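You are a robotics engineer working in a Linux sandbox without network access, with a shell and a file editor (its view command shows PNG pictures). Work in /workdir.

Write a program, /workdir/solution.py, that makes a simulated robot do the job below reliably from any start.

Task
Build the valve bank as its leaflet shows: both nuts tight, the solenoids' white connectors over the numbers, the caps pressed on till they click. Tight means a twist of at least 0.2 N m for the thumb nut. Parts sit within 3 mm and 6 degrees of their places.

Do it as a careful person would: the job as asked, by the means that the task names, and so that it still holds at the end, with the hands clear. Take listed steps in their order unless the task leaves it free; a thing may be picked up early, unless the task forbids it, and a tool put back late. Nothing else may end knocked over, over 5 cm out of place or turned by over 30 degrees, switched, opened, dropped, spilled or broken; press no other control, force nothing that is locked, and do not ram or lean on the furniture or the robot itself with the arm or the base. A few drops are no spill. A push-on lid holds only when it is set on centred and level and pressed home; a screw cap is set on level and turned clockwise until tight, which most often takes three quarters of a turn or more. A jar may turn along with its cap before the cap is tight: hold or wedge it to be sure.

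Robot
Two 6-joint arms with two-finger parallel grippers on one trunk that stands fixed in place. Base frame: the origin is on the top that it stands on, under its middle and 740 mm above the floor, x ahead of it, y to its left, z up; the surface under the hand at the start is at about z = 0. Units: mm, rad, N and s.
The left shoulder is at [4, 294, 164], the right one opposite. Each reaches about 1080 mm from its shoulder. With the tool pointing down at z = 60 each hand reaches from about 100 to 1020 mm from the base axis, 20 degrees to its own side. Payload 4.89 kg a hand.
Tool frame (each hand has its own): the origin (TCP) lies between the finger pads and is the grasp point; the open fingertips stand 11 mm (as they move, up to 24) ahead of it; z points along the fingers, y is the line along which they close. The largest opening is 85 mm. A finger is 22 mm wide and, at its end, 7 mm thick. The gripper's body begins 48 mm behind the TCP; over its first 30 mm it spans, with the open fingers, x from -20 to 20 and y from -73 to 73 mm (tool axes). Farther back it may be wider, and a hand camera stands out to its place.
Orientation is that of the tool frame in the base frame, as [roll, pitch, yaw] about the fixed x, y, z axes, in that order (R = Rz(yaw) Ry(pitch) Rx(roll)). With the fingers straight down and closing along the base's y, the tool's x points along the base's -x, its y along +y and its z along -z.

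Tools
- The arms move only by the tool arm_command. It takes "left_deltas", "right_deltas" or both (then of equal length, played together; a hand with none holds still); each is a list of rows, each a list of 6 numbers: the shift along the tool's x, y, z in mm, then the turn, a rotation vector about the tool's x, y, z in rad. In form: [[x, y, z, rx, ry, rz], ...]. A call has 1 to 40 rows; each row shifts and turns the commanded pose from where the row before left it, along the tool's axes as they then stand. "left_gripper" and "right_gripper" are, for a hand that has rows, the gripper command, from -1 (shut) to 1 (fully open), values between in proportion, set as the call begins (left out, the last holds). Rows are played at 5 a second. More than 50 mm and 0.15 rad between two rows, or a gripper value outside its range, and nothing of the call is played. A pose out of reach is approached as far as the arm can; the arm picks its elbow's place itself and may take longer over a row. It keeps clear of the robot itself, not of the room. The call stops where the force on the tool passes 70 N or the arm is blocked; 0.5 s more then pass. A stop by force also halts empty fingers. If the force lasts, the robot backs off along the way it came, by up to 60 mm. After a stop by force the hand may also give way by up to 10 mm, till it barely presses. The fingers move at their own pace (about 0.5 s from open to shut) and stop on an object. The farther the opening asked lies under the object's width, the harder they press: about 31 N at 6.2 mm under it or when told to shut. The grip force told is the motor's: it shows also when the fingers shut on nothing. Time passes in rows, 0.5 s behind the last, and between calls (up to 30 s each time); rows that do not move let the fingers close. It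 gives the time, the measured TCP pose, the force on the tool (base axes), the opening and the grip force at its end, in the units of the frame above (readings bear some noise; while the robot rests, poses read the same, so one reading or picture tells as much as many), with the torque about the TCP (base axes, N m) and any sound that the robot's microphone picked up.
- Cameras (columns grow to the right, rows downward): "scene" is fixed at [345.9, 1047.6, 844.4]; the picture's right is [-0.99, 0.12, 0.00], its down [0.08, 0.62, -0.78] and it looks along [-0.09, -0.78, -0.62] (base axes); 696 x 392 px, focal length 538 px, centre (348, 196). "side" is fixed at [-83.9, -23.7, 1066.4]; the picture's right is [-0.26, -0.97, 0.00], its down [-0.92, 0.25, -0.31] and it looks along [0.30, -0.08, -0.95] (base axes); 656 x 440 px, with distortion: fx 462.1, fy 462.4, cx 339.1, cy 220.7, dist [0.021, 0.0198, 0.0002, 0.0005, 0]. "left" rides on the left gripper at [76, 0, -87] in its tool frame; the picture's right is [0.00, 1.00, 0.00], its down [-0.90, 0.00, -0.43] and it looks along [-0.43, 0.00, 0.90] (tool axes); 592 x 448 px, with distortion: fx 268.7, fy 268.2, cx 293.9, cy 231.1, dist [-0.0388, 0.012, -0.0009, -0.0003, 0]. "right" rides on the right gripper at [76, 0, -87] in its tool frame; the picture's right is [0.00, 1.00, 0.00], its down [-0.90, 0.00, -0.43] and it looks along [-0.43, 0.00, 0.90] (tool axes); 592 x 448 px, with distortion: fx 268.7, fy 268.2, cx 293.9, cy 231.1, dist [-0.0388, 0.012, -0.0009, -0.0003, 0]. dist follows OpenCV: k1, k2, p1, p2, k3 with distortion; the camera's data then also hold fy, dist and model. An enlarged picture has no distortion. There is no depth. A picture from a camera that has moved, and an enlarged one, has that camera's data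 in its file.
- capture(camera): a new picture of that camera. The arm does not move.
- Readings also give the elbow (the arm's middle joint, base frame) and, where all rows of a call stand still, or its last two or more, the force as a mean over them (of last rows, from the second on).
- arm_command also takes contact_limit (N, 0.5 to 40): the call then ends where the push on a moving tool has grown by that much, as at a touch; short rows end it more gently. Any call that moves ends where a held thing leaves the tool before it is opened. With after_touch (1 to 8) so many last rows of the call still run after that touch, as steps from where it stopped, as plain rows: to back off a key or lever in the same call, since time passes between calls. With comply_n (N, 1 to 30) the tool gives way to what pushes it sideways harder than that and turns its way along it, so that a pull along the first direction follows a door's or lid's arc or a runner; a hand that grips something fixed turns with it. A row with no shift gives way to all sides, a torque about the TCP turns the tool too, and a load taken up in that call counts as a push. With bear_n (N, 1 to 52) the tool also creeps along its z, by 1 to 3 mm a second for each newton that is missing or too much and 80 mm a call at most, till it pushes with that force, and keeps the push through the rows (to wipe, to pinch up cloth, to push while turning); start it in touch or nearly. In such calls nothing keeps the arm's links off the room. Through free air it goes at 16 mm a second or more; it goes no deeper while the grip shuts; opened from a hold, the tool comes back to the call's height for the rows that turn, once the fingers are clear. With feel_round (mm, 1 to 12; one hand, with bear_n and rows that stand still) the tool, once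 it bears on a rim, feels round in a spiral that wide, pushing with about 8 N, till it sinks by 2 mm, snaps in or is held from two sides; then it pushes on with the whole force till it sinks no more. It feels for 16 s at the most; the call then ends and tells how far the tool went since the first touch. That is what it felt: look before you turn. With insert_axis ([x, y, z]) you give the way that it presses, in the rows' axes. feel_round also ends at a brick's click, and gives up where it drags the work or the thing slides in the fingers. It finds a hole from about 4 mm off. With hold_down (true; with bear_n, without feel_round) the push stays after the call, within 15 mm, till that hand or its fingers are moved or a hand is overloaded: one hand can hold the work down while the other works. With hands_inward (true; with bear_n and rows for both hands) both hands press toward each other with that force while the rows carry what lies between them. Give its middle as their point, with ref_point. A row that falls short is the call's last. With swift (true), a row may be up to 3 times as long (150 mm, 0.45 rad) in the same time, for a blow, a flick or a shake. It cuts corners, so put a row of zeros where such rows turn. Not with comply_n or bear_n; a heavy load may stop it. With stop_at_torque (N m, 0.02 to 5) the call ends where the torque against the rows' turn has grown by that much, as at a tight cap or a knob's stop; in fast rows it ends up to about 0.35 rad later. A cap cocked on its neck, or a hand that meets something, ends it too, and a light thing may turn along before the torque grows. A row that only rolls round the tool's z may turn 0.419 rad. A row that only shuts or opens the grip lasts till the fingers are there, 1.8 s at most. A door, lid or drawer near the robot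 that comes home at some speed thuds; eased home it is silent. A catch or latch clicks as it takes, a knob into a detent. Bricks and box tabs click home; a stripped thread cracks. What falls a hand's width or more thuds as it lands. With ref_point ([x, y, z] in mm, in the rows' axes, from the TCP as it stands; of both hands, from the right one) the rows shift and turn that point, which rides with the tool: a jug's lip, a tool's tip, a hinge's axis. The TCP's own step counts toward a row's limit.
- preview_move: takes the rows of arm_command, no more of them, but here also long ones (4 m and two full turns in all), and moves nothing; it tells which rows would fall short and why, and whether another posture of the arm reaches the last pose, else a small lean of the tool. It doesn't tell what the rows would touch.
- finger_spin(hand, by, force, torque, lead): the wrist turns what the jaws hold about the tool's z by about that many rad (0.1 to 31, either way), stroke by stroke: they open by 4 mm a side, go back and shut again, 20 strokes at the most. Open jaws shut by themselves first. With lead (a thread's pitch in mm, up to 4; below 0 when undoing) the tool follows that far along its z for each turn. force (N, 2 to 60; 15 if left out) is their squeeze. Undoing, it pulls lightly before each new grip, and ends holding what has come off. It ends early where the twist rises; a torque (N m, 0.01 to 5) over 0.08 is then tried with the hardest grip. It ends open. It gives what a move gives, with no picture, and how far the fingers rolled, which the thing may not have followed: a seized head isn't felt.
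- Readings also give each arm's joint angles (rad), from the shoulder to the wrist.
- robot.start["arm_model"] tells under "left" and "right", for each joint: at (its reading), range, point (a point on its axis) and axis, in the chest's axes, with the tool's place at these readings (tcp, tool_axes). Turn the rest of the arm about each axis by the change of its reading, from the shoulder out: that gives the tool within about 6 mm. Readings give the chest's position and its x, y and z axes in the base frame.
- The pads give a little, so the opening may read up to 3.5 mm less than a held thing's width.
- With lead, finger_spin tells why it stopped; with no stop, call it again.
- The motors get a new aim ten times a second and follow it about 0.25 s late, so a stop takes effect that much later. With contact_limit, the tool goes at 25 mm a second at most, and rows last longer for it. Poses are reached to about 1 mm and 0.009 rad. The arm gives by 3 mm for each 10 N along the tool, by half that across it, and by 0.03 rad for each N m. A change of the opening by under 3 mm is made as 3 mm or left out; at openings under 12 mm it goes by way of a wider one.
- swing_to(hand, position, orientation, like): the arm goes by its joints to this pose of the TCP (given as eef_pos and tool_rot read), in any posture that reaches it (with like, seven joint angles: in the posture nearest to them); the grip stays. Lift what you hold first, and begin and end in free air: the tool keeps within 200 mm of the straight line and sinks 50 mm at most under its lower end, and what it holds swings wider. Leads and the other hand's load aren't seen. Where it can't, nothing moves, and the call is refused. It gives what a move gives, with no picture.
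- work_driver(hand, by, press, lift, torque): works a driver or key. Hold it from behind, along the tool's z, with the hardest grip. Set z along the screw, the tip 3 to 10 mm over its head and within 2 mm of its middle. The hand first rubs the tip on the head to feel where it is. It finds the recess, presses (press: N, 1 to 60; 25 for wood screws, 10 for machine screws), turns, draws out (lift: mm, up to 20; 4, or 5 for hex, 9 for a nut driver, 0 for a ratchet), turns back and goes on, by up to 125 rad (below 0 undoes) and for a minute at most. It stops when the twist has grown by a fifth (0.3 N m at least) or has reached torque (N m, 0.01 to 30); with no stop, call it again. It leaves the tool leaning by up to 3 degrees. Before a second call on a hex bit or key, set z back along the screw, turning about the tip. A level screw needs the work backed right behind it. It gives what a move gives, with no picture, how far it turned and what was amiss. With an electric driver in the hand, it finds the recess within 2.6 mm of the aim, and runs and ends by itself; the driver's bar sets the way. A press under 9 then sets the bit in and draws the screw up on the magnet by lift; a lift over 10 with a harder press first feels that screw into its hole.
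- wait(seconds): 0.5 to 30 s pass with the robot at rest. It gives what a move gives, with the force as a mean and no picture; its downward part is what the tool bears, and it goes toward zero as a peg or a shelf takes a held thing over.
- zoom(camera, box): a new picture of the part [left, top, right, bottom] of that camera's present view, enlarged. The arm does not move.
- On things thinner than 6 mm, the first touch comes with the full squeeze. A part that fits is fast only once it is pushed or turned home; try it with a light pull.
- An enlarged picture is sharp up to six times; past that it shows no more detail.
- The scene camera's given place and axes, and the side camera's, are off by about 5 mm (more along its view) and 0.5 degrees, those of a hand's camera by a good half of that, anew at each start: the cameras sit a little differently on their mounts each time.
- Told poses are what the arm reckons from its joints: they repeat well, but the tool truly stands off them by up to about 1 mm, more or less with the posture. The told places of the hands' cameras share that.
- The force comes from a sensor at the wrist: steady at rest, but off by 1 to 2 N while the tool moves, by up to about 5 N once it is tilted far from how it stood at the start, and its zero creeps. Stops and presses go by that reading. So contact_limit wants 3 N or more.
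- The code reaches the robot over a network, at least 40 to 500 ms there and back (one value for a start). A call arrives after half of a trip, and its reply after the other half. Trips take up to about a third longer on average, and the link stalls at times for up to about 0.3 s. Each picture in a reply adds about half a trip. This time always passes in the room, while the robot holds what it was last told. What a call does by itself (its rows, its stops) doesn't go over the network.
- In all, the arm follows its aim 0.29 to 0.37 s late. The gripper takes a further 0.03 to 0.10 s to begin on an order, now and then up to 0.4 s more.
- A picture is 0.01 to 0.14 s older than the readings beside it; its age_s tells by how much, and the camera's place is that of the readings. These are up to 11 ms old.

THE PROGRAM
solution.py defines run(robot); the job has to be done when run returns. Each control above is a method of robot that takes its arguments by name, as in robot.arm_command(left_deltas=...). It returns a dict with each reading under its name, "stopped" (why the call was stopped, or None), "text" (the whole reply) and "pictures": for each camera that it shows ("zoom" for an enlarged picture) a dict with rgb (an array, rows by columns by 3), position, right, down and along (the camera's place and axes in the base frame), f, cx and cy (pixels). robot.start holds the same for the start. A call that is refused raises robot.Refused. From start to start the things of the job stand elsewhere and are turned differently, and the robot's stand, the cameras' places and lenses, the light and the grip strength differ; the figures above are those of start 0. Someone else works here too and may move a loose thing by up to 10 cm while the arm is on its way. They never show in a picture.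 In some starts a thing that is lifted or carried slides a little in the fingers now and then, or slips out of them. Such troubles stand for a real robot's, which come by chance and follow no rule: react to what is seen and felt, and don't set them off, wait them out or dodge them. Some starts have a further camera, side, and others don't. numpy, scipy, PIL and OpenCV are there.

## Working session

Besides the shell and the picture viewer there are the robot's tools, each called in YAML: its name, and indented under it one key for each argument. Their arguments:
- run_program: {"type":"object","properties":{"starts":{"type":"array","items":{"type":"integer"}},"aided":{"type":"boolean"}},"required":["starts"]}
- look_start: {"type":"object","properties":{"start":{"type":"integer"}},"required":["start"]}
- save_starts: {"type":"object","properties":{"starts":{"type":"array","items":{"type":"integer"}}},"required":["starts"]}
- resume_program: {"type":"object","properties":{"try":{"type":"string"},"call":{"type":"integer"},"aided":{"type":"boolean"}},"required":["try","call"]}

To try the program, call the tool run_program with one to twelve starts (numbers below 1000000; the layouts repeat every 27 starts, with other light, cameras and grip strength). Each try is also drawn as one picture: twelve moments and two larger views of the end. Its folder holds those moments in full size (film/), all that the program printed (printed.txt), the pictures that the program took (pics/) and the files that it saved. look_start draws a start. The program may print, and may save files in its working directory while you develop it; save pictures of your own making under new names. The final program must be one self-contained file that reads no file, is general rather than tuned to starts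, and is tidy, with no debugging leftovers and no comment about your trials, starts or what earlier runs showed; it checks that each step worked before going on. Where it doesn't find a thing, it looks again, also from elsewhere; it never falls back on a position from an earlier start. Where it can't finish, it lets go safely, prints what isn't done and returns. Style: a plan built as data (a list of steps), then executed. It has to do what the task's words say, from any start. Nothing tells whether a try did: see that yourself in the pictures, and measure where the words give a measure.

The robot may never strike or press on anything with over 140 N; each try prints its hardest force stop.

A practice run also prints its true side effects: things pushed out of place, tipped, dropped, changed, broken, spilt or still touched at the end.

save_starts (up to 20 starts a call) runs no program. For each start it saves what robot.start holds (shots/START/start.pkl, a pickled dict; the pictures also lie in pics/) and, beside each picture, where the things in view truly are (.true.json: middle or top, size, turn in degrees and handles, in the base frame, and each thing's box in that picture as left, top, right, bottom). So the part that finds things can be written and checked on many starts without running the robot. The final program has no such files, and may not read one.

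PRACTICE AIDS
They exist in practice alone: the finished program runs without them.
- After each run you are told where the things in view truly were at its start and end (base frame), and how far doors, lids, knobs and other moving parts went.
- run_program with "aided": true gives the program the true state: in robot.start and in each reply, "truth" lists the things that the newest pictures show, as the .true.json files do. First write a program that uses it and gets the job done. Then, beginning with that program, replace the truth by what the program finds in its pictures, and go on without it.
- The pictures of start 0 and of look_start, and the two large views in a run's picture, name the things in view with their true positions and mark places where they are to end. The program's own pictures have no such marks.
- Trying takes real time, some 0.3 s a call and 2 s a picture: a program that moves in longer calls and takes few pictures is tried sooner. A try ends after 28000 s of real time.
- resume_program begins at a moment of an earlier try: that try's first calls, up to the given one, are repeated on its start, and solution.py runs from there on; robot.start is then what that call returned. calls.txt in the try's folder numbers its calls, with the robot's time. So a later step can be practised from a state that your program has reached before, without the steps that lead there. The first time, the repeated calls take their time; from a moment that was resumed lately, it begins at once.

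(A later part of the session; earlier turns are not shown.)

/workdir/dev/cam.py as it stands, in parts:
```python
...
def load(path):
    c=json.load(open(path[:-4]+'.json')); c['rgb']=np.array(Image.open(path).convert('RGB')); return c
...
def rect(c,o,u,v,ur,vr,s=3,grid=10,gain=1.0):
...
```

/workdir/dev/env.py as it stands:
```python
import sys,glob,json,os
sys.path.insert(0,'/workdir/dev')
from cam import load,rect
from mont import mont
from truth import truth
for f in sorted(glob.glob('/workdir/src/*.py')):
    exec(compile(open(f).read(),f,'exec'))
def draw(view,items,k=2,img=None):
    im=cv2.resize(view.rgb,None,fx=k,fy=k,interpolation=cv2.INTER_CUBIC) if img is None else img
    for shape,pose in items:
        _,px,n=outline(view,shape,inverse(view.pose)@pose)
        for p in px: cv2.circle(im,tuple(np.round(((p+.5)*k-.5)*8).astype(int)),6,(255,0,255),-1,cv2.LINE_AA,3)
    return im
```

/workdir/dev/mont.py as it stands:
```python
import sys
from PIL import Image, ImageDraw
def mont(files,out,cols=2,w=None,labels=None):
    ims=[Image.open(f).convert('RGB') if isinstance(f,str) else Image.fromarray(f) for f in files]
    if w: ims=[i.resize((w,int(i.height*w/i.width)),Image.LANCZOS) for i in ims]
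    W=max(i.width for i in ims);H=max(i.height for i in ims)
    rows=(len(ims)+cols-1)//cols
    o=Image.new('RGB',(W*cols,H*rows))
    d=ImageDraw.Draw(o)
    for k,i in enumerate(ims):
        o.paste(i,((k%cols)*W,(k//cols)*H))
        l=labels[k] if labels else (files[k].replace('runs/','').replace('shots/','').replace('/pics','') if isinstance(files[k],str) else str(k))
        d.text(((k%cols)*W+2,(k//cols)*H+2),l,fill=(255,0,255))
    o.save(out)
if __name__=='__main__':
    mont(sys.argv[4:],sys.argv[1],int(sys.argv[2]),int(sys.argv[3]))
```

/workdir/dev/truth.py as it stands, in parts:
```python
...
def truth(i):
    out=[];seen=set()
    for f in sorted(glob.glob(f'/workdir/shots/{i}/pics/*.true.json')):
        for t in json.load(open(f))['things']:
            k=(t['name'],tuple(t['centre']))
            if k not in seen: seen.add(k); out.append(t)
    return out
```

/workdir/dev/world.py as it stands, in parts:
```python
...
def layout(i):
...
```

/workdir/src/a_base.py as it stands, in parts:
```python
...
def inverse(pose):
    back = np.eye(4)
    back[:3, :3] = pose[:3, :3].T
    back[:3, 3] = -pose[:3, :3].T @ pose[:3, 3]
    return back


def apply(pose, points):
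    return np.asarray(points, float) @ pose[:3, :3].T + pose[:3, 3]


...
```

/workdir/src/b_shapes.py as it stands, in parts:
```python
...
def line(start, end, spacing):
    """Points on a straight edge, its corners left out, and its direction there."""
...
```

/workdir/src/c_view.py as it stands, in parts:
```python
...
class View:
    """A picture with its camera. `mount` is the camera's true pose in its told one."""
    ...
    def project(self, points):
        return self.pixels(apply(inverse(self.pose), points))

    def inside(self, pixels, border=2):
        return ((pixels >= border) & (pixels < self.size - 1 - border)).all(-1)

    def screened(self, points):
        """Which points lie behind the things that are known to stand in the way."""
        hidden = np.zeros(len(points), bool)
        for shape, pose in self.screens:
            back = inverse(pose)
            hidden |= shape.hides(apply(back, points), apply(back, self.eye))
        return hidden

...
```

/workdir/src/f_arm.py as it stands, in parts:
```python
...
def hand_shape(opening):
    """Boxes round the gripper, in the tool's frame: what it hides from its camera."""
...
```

View /workdir/tmp/a.png

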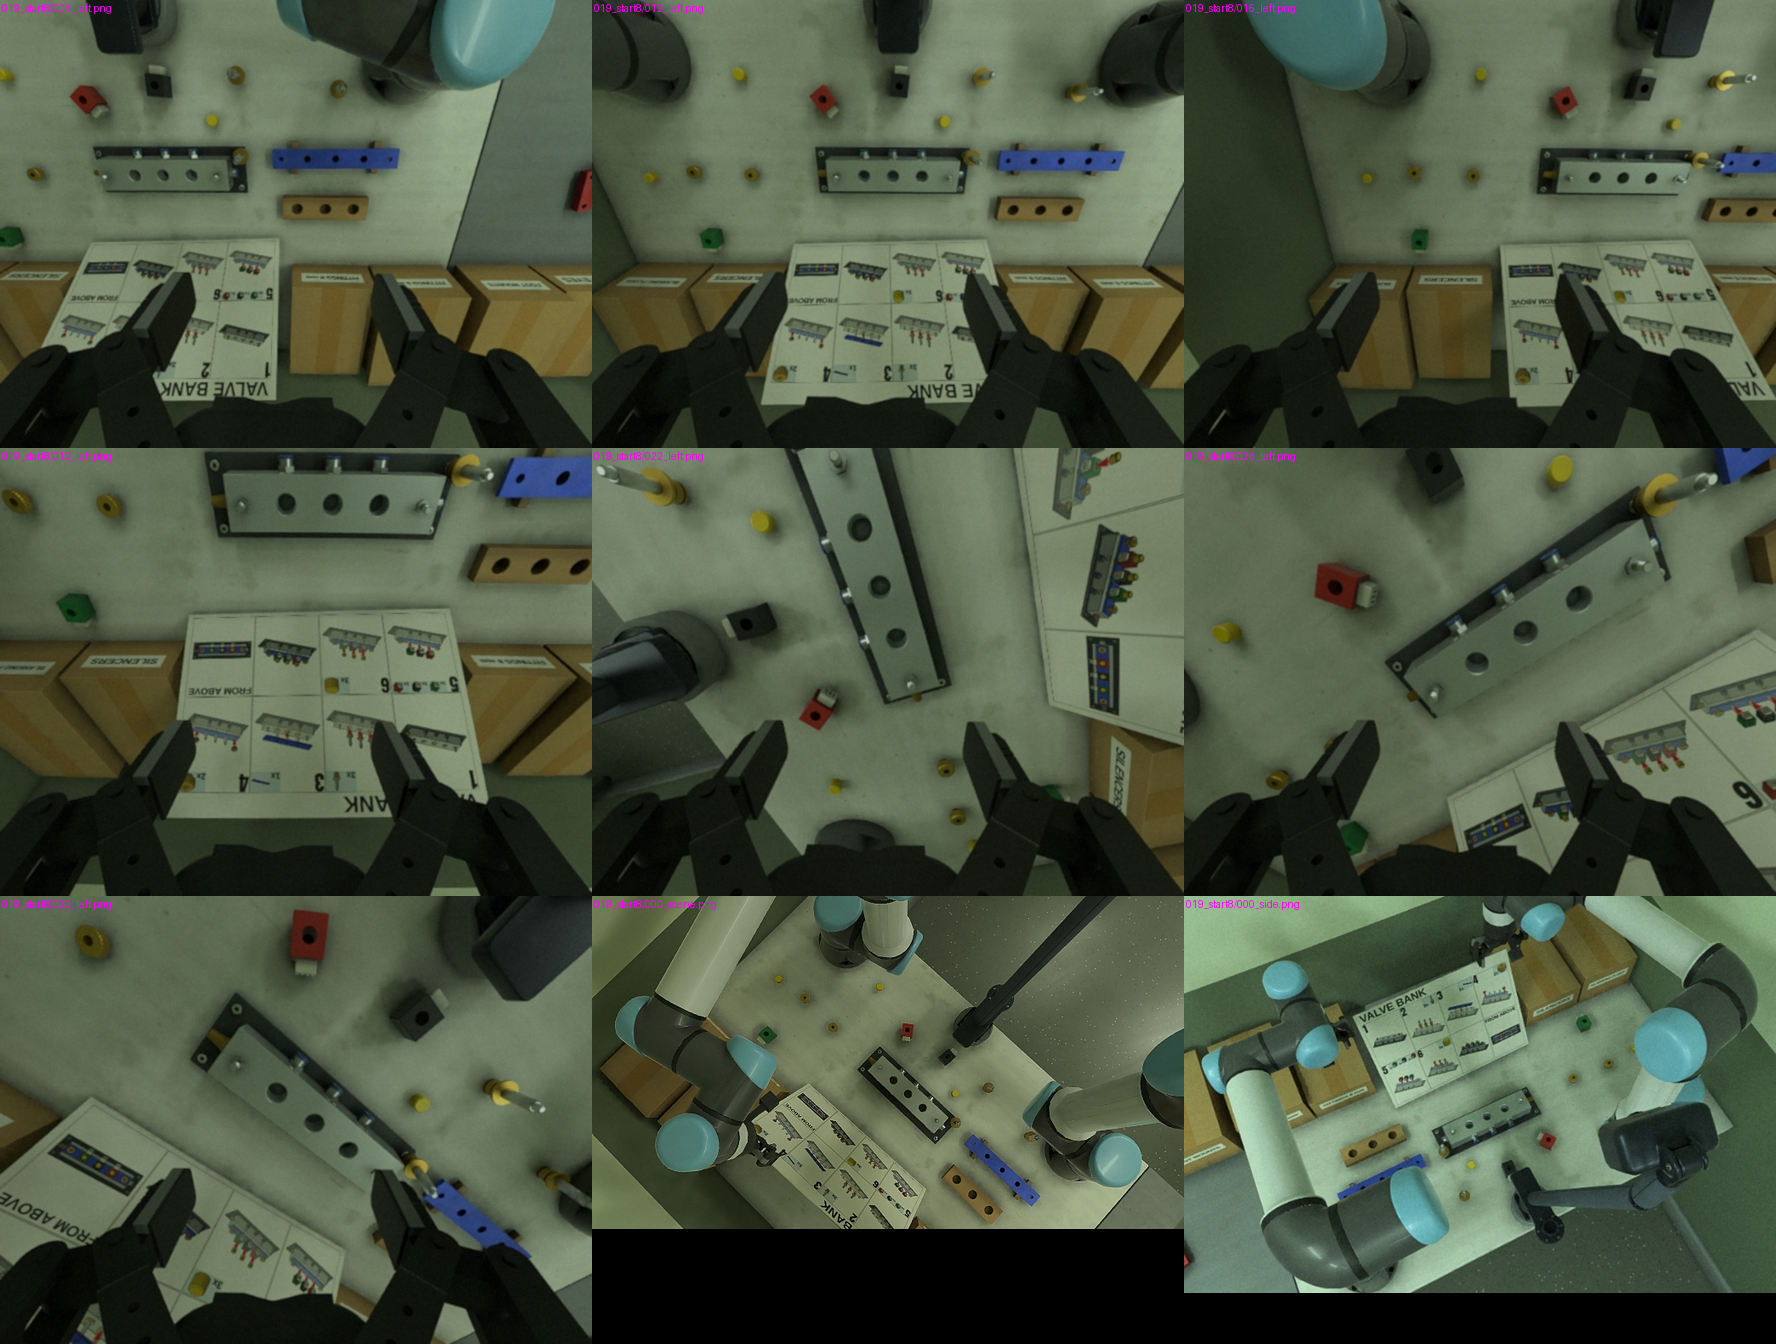

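```bash
cd /workdir; F=""; for s in 2 3 5 8 10 14 15 19 21 23 24; do F="$F $(ls runs/019_start$s/pics/*_left.png | sed -n 3p)"; done; python3 dev/mont.py tmp/a.png 3 592 $F; python3 - <<'E'
import json
d=json.load(open('/workdir/shots/8/pics/000_scene.true.json'))
for t in d['things']: print(t)
E
```

```text
{'name': 'valve cartridge', 'centre': [222.0, 139.0, 45.0], 'size': [28.0, 28.0, 77.0], 'yaw': -103.0, 'tilt': 0, 'foot_top_z': [6.0, 83.0], 'box': [421, 261, 434, 273]}
{'name': 'valve cartridge', 'centre': [94.0, 140.0, 39.0], 'size': [28.0, 28.0, 77.0], 'yaw': -157.0, 'tilt': 0, 'foot_top_z': [0.0, 77.0], 'box': [459, 219, 473, 232]}
{'name': 'valve cartridge', 'centre': [113.0, 306.0, 39.0], 'size': [28.0, 28.0, 77.0], 'yaw': -127.0, 'tilt': 0, 'foot_top_z': [0.0, 77.0], 'box': [508, 277, 526, 290]}
{'name': 'clamp bar', 'centre': [228.0, 310.0, 18.0], 'size': [232.0, 36.0, 8.0], 'yaw': -89.0, 'tilt': 0, 'foot_top_z': [14.0, 22.0], 'box': [437, 281, 528, 365]}
{'name': 'red solenoid', 'centre': [134.0, -118.0, 16.0], 'size': [30.0, 46.0, 32.0], 'yaw': 125.0, 'tilt': 0, 'foot_top_z': [0.0, 32.0], 'box': [363, 150, 378, 172]}
{'name': 'black solenoid', 'centre': [102.0, 6.0, 16.0], 'size': [30.0, 46.0, 32.0], 'yaw': -95.0, 'tilt': 0, 'foot_top_z': [0.0, 32.0], 'box': [407, 178, 430, 200]}
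{'name': 'green solenoid', 'centre': [403.0, -388.0, 16.0], 'size': [30.0, 46.0, 32.0], 'yaw': 86.0, 'tilt': 0, 'foot_top_z': [0.0, 32.0], 'box': [194, 153, 218, 175]}
{'name': 'thumb nut', 'centre': [260.0, -275.0, 9.0], 'size': [25.0, 25.0, 18.0], 'yaw': -152.0, 'tilt': 0, 'foot_top_z': [0.0, 18.0], 'box': [278, 149, 289, 161]}
{'name': 'thumb nut', 'centre': [255.0, -387.0, 9.0], 'size': [25.0, 25.0, 18.0], 'yaw': -14.0, 'tilt': 0, 'foot_top_z': [0.0, 18.0], 'box': [245, 115, 256, 126]}
{'name': 'solenoid cap', 'centre': [164.0, 88.0, 8.0], 'size': [19.0, 19.0, 16.0], 'yaw': 80.0, 'tilt': 0, 'foot_top_z': [0.0, 16.0], 'box': [422, 228, 431, 237]}
{'name': 'solenoid cap', 'centre': [267.0, -481.0, 8.0], 'size': [19.0, 19.0, 16.0], 'yaw': 44.0, 'tilt': 0, 'foot_top_z': [0.0, 16.0], 'box': [215, 93, 224, 103]}
{'name': 'solenoid cap', 'centre': [91.0, -262.0, 8.0], 'size': [19.0, 19.0, 16.0], 'yaw': 149.0, 'tilt': 0, 'foot_top_z': [0.0, 16.0], 'box': [334, 103, 342, 112]}
{'name': 'stock carton', 'centre': [599.0, 314.0, 45.0], 'size': [170.0, 260.0, 90.0], 'yaw': -91.0, 'tilt': 0, 'foot_top_z': [0.0, 90.0], 'box': [372, 377, 397, 392]}
{'name': 'valve bank leaflet', 'centre': [504.0, -3.0, 133.0], 'size': [420.0, 193.0, 265.0], 'yaw': -88.0, 'tilt': 0, 'foot_top_z': [0.0, 265.0], 'box': [188, 221, 393, 392]}
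{'name': 'stock carton', 'centre': [599.0, -320.0, 50.0], 'size': [170.0, 260.0, 100.0], 'yaw': -90.0, 'tilt': 0, 'foot_top_z': [0.0, 100.0], 'box': [77, 212, 233, 322]}
{'name': 'cartridge rack', 'centre': [327.0, 297.0, 10.0], 'size': [170.0, 48.0, 20.0], 'yaw': -90.0, 'tilt': 0, 'foot_top_z': [0.0, 20.0], 'box': [411, 316, 483, 387]}
```

View /workdir/tmp/a.png

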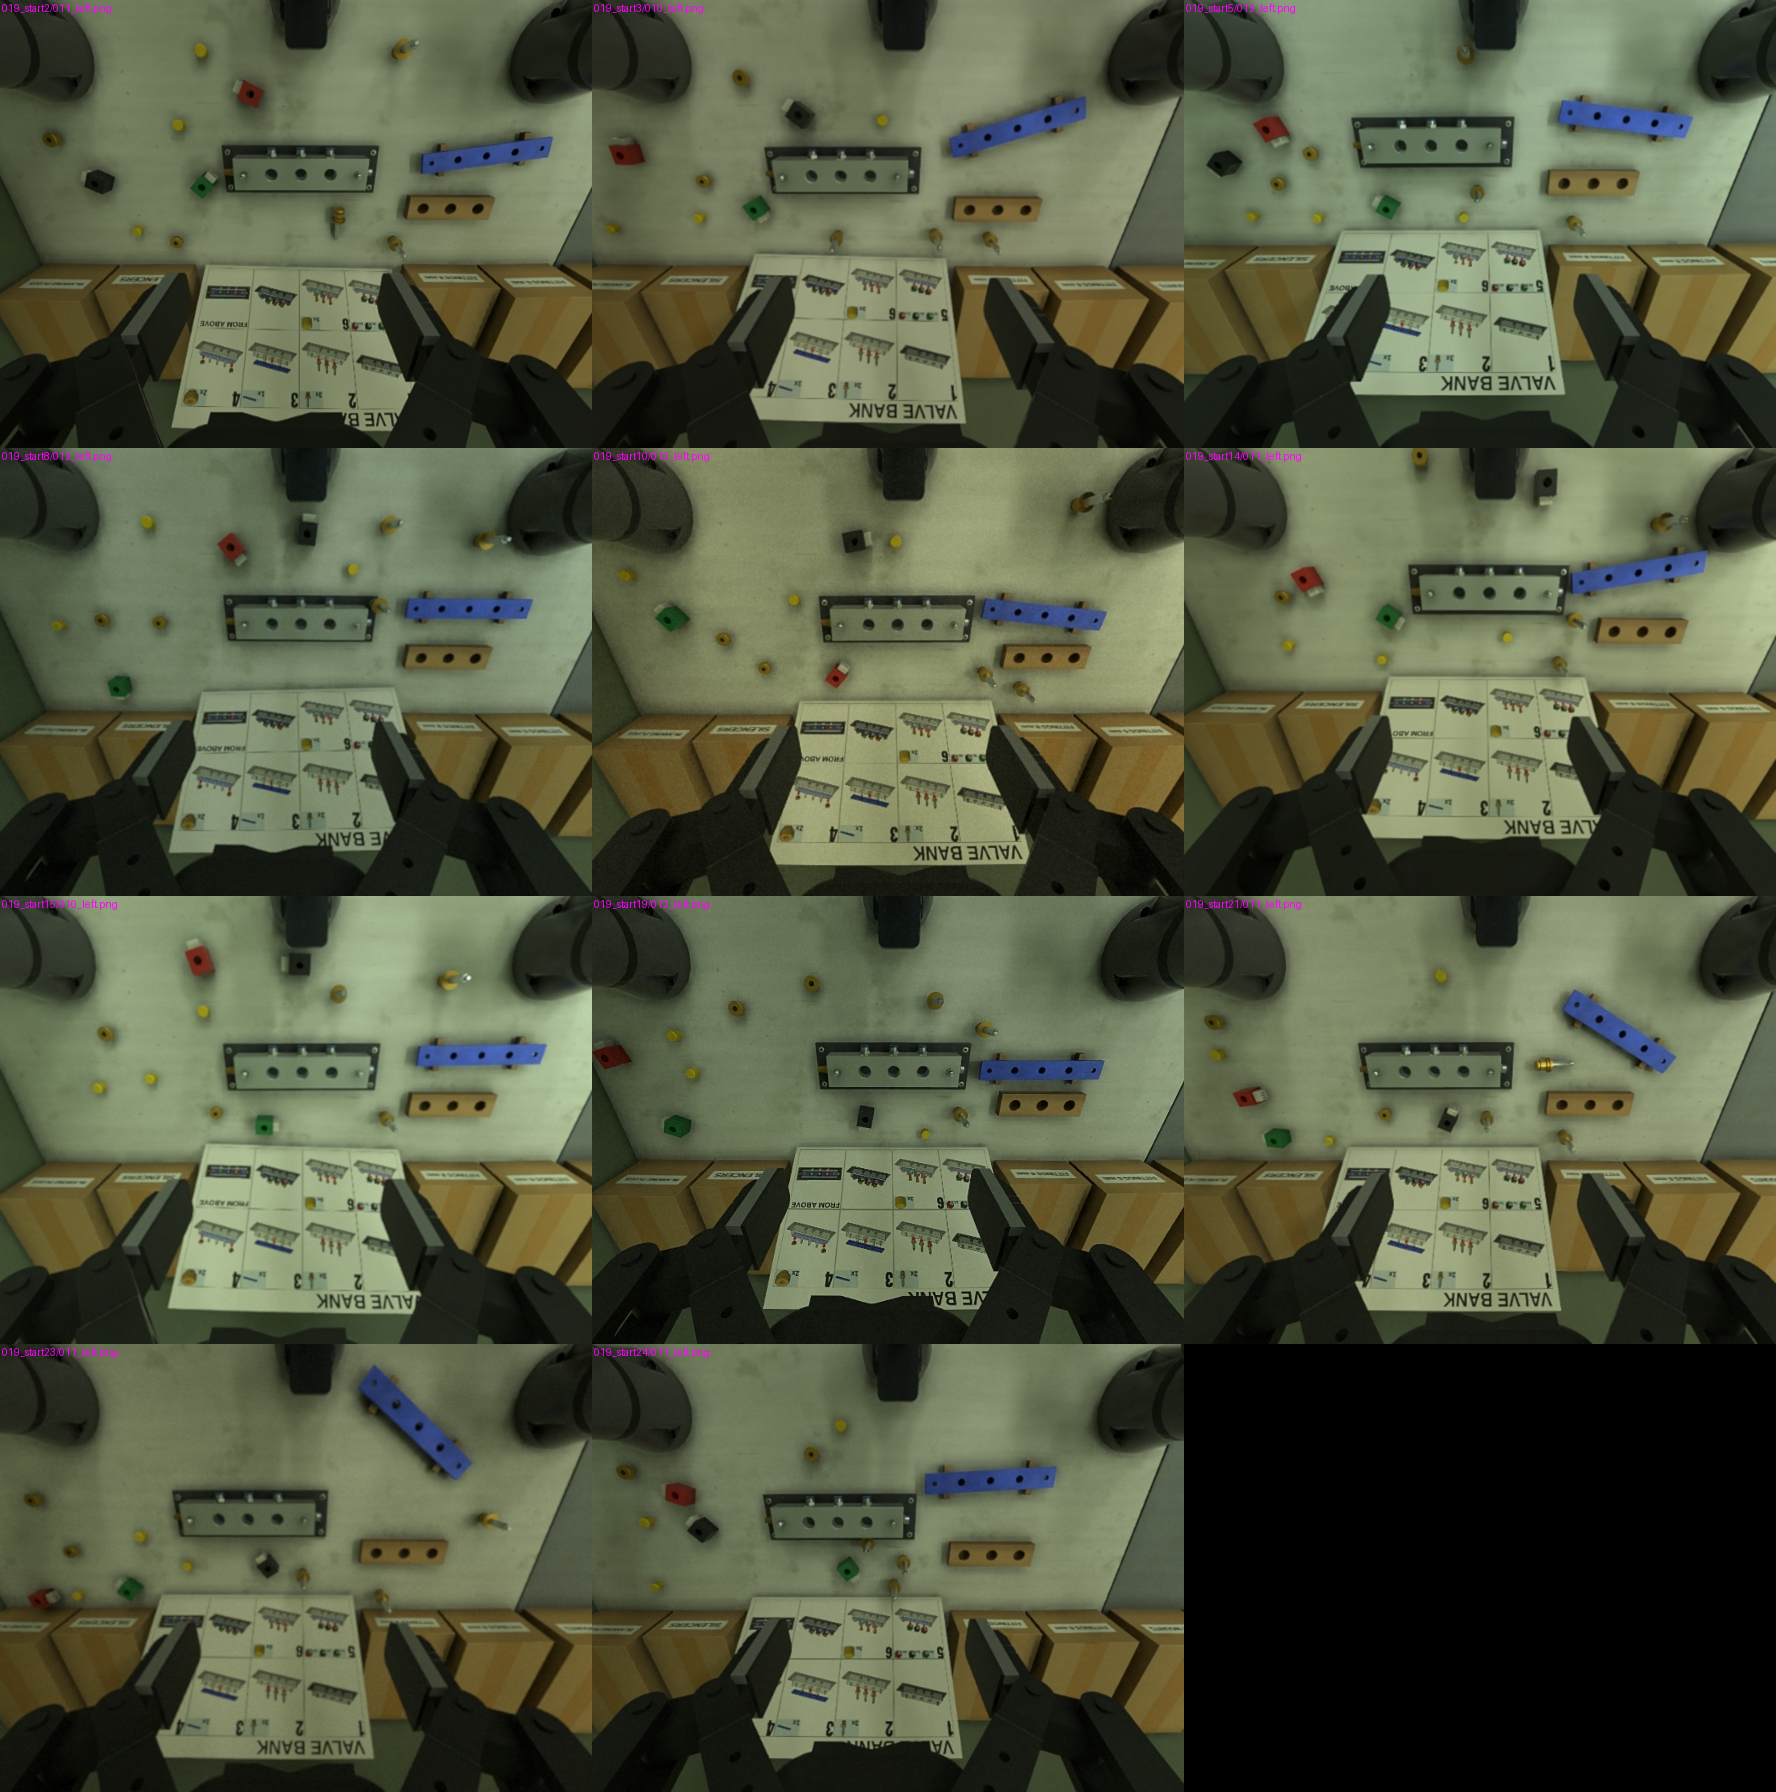

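```bash
cd /workdir; cat > tmp/col.py <<'E'
exec(open('/workdir/dev/world.py').read())
import collections
S=collections.defaultdict(list)
for s in (2,3,5,8,10,14,15,19,21,23,24):
    parts,fixed,M,B=layout(s)
    fs=sorted(glob.glob(f'runs/019_start{s}/pics/*_left.png'))[1:]
    v=View(load(fs[1])); tab=np.median(v.smooth[20:220,100:500].reshape(-1,3),0); print(s,tab)
    for f in fs:
        v=View(load(f)); v.screens.append((hand_shape(85),v.told@inverse(CAMERA_IN_TOOL)))
        lg=np.log(v.smooth+6)-np.log(tab+6)
        items=[(n,sh,P) for n,sh,P,t in parts if t<20]+[('rack',fixed[0][0],fixed[0][1])]
        for n,sh,P in items:
            k={'cartridge':1,'nut':1}.get(n,0)
            px=v.project(apply(P,sh.hulls[k]))
            if not v.inside(px).all() or v.screened(apply(P,sh.corners)).any(): continue
            m=np.zeros(v.rgb.shape[:2],np.uint8); cv2.fillConvexPoly(m,cv2.convexHull(px.round().astype(np.int32)),1)
            m=cv2.erode(m,np.ones((5,5),np.uint8))
            x=lg[m>0]
            if len(x)>10: S[n].append(x[np.random.choice(len(x),40)])
        x=lg[20:220,100:500].reshape(-1,3); S['table'].append(x[np.random.choice(len(x),100)])
im=np.full((900,1800,3),255,np.uint8)
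C={'cartridge':(200,100,0),'nut':(120,60,0),'cap':(220,220,0),'red':(255,0,0),'green':(0,180,0),'black':(0,0,0),'bar':(0,0,255),'rack':(255,0,255),'table':(0,200,200)}
for n,x in S.items():
    x=np.vstack(x); a=x[:,0]-x[:,1]; b=x[:,2]-x[:,1]; L=x.max(1)
    print(n,len(x),'a',np.percentile(a,[10,50,90]),'b',np.percentile(b,[10,50,90]),'L',np.percentile(L,[10,50,90]))
    for p,q,l in zip(a,b,L):
        cv2.circle(im,(int(450+p*280),int(350-q*280)),1,C[n],-1); cv2.circle(im,(int(1500+l*280),int(350-q*280)),1,C[n],-1)
for t in np.arange(-2,2,.5):
    cv2.line(im,(int(450+t*280),0),(int(450+t*280),900),(200,200,200)); cv2.line(im,(0,int(350-t*280)),(1800,int(350-t*280)),(200,200,200)); cv2.line(im,(int(1500+t*280),0),(int(1500+t*280),900),(200,200,200))
cv2.imwrite('tmp/a.png',im[...,::-1])
E
python3 tmp/col.py
```

```text
2 [105.4  115.34  86.49]
3 [113.75 119.87  92.38]
5 [123.16 140.5  112.21]
8 [106.69 121.17  94.46]
10 [124.28 130.27  94.12]
14 [124.92 134.65 100.59]
15 [131.25 147.5  112.25]
19 [101.42 114.4   86.05]
21 [123.58 134.41 101.63]
23 [102.91 110.59  82.16]
24 [105.8  115.77  87.67]
cartridge 6280 a [0.03 0.17 0.21] b [-0.79 -0.52 -0.07] L [-0.49 -0.26 -0.01]
bar 1040 a [-0.27 -0.22 -0.16] b [0.7  0.82 0.87] L [-0.14  0.22  0.43]
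red 1800 a [0.27 0.98 1.12] b [-0.17 -0.09 -0.01] L [-0.75 -0.3  -0.11]
green 2000 a [-0.92 -0.78 -0.36] b [-0.59 -0.49 -0.28] L [-0.9  -0.55 -0.37]
nut 3160 a [0.11 0.2  0.23] b [-1.05 -0.79 -0.34] L [-0.69 -0.34 -0.14]
cap 5520 a [0.08 0.13 0.14] b [-1.52 -1.15 -0.44] L [-0.25  0.03  0.22]
rack 560 a [0.21 0.24 0.27] b [-0.43 -0.32 -0.26] L [-0.76 -0.1   0.05]
table 7700 a [-0.04 -0.    0.01] b [-0.04 -0.    0.04] L [-0.61 -0.02  0.22]
black 2120 a [-0.05 -0.02  0.01] b [-0.07 -0.    0.05] L [-1.7  -1.23 -0.62]
```

View /workdir/tmp/a.png

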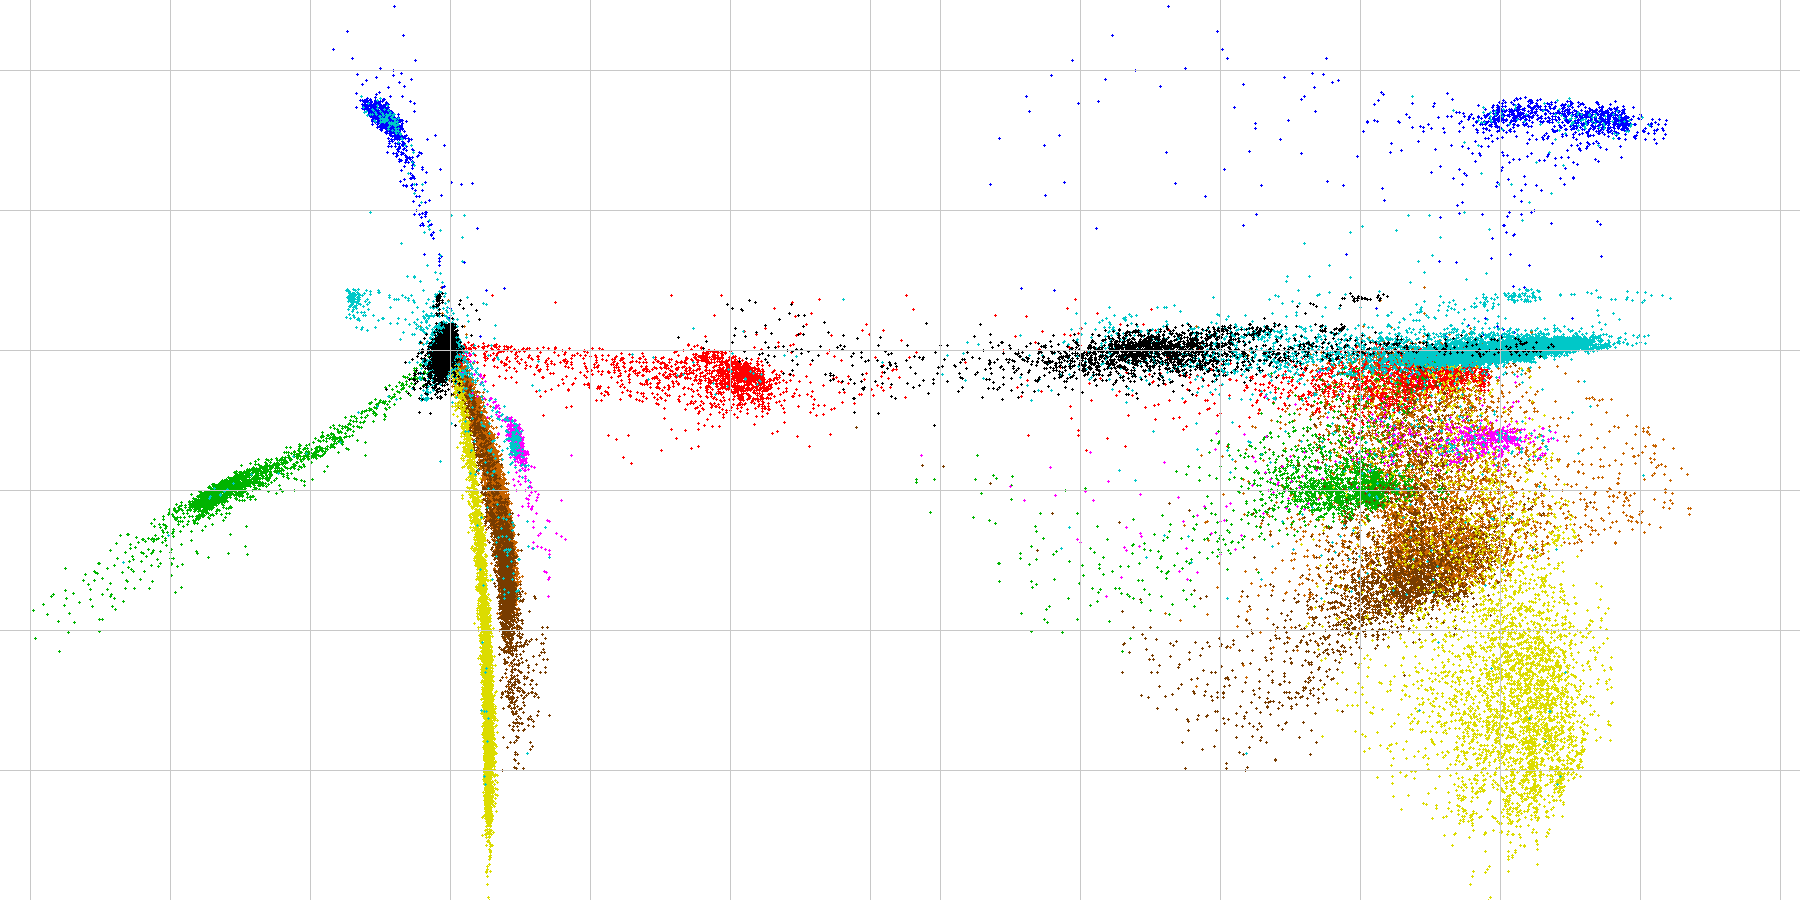

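```bash
cd /workdir; cat > tmp/col2.py <<'E'
exec(open('/workdir/dev/world.py').read())
HUES={'red':(-20,15),'tan':(15,36.5),'brass':(36.5,46.7),'yellow':(46.7,65),'green':(110,165),'blue':(218,255)}
C={'brass':(200,120,0),'yellow':(255,255,0),'red':(255,0,0),'green':(0,180,0),'black':(0,0,0),'blue':(0,0,255),'tan':(255,0,255)}
ims=[]
for s,k in ((10,1),(19,1),(15,1),(8,0),(23,2),(2,1),(10,4),(19,5),(15,6)):
    fs=sorted(glob.glob(f'runs/019_start{s}/pics/*_left.png'))[1:]
    v=View(load(fs[1])); tab=np.median(v.smooth[20:220,100:500].reshape(-1,3),0)
    v=View(load(fs[k])); h,sa,val=cv2.split(cv2.cvtColor(((v.smooth+6)/(tab+6)).astype(np.float32),cv2.COLOR_RGB2HSV))
    h=(h+30)%360-30
    im=np.clip(val*150+40,0,255).astype(np.uint8)[...,None].repeat(3,2)
    im[val<.5]=0
    for n,(a,b) in HUES.items(): im[(h>a)&(h<=b)&(sa>.3)]=C[n]
    ims.append(im)
mont(ims,'tmp/a.png',3)
E
python3 tmp/col2.py
```

```text
(no output)
```

View /workdir/tmp/a.png

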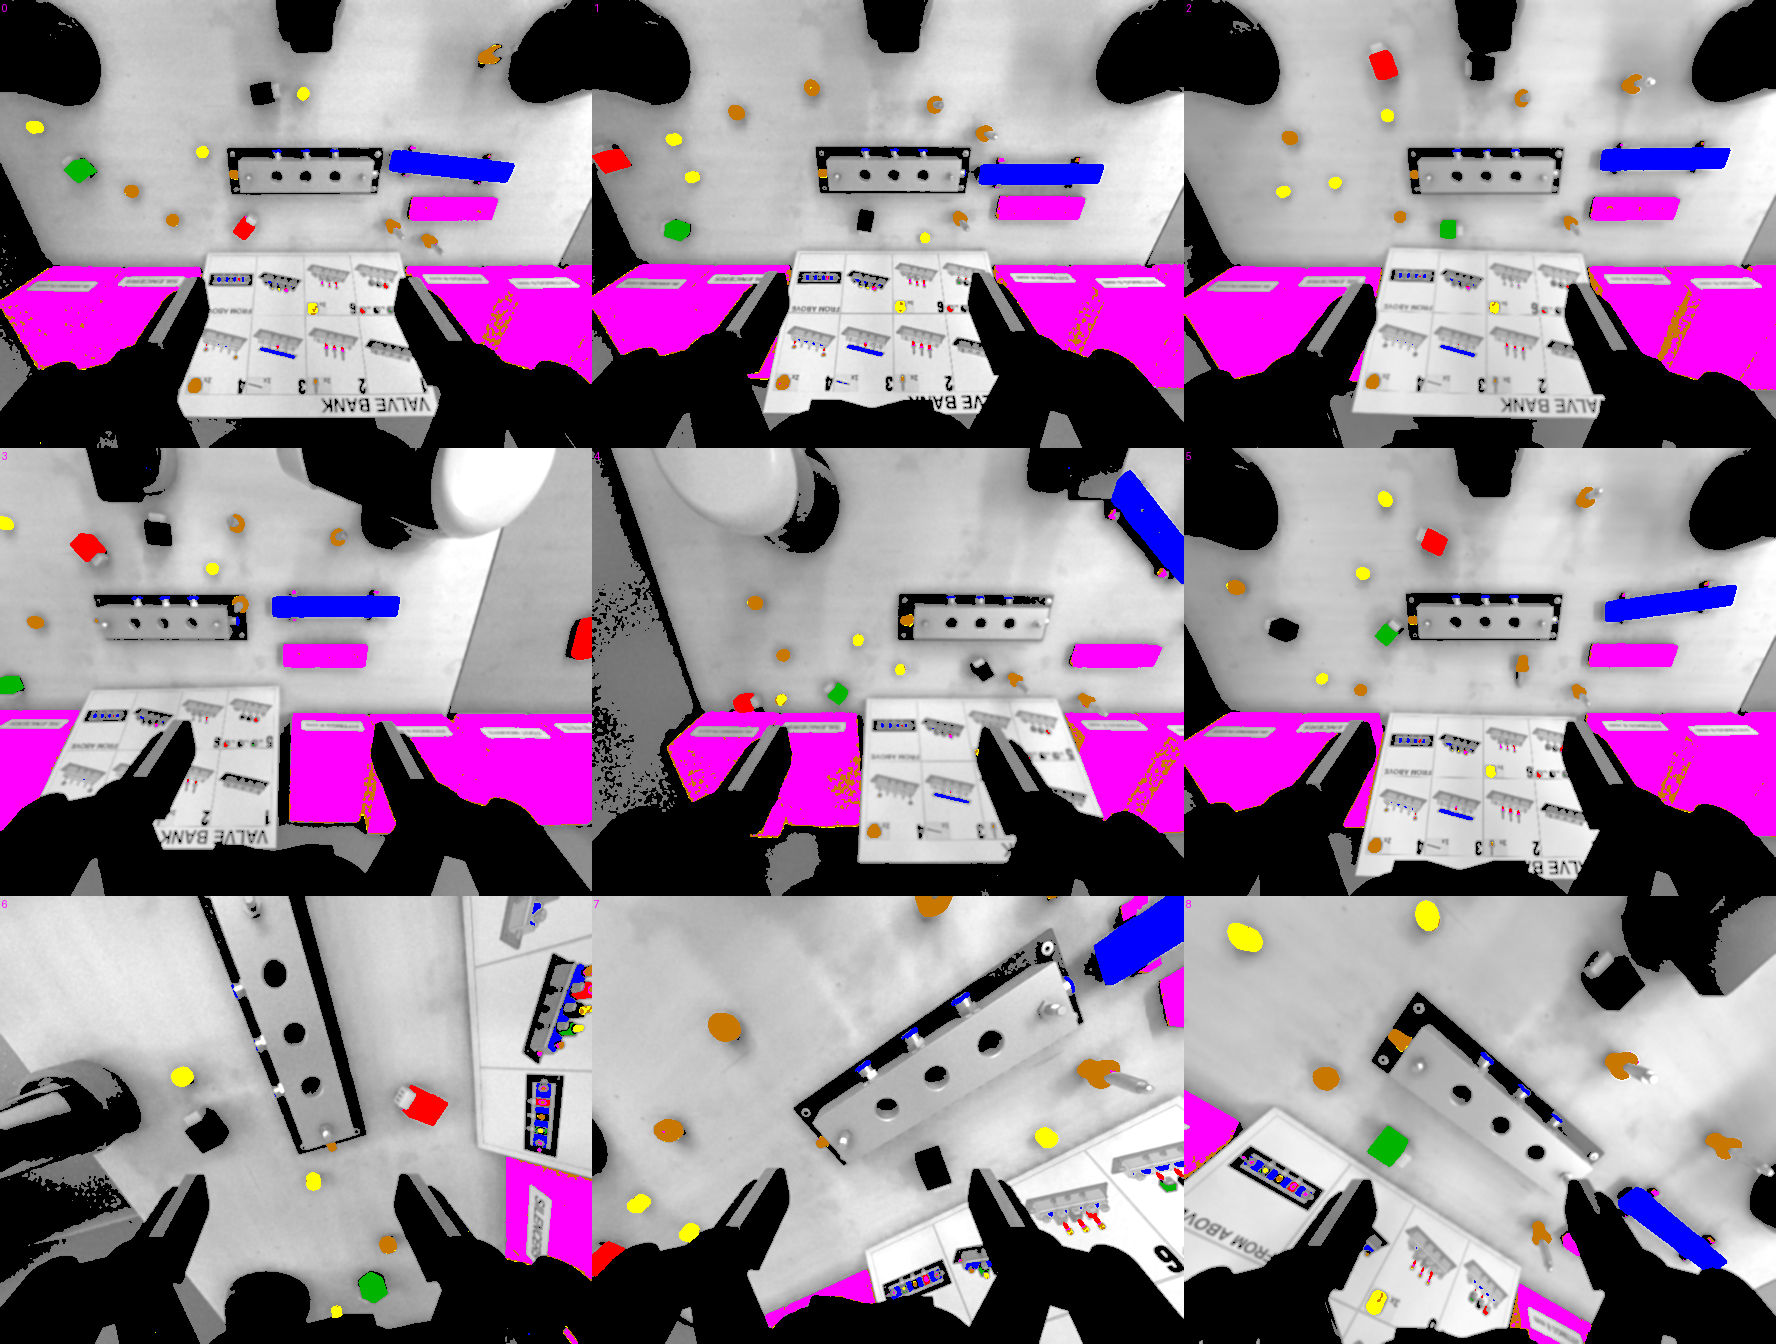

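```bash
cd /workdir; cat > tmp/leaf.py <<'E'
exec(open('/workdir/dev/world.py').read())
ims=[]
for s in (2,3,10,15,19,23):
    parts,fixed,M,B=layout(s)
    fs=sorted(glob.glob(f'runs/019_start{s}/pics/*_left.png'))[1:]
    P=fixed[-2][1]
    ims.append(rect(load(fs[3]),P[:3,3],P[:3,0],P[:3,2],(-230,230),(-20,345),1.9,20))
    print([t for t in truth(s) if 'leaflet' in t['name']][0])
mont(ims,'tmp/a.png',2)
E
python3 tmp/leaf.py; ls runs/00[3-7]_start0/pics | head -80
```

```text
{'name': 'valve bank leaflet', 'centre': [569.0, -5.0, 133.0], 'size': [420.0, 193.0, 265.0], 'yaw': -91.0, 'tilt': 0, 'foot_top_z': [0.0, 265.0], 'box': [-12, 127, 275, 365]}
{'name': 'valve bank leaflet', 'centre': [537.0, -103.0, 133.0], 'size': [420.0, 193.0, 265.0], 'yaw': -91.0, 'tilt': 0, 'foot_top_z': [0.0, 265.0], 'box': [-12, 111, 217, 323]}
{'name': 'valve bank leaflet', 'centre': [528.0, -3.0, 133.0], 'size': [420.0, 193.0, 265.0], 'yaw': -90.0, 'tilt': 0, 'foot_top_z': [0.0, 265.0], 'box': [-12, 197, 353, 396]}
{'name': 'valve bank leaflet', 'centre': [523.0, -3.0, 133.0], 'size': [420.0, 193.0, 265.0], 'yaw': -92.0, 'tilt': 0, 'foot_top_z': [0.0, 265.0], 'box': [-12, 112, 254, 318]}
{'name': 'valve bank leaflet', 'centre': [528.0, -3.0, 133.0], 'size': [420.0, 193.0, 265.0], 'yaw': -90.0, 'tilt': 0, 'foot_top_z': [0.0, 265.0], 'box': [-13, -2, 170, 158]}
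{'name': 'valve bank leaflet', 'centre': [528.0, -103.0, 133.0], 'size': [420.0, 193.0, 265.0], 'yaw': -90.0, 'tilt': 0, 'foot_top_z': [0.0, 265.0], 'box': [-12, 64, 430, 251]}
runs/003_start0/pics:
000_left.json
000_left.png
000_right.json
000_right.png
000_scene.json
000_scene.png
000_side.json
000_side.png
001_zoom.json
001_zoom.png
002_zoom.json
002_zoom.png
003_zoom.json
003_zoom.png
004_zoom.json
004_zoom.png
005_zoom.json
005_zoom.png
006_zoom.json
006_zoom.png
007_zoom.json
007_zoom.png
008_zoom.json
008_zoom.png
009_zoom.json
009_zoom.png
010_zoom.json
010_zoom.png
011_zoom.json
011_zoom.png

runs/004_start0/pics:
000_left.json
000_left.png
000_right.json
000_right.png
000_scene.json
000_scene.png
000_side.json
000_side.png
003_left.json
003_left.png
004_zoom.json
004_zoom.png
007_left.json
007_left.png
009_left.json
009_left.png
013_scene.json
013_scene.png
014_side.json
014_side.png

runs/005_start0/pics:
000_left.json
000_left.png
000_right.json
000_right.png
000_scene.json
000_scene.png
000_side.json
000_side.png
005_zoom.json
005_zoom.png
007_zoom.json
007_zoom.png
011_zoom.json
011_zoom.png
014_zoom.json
014_zoom.png
015_right.json
015_right.png
019_right.json
019_right.png
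023_zoom.json
023_zoom.png
024_left.json
024_left.png
028_zoom.json
```

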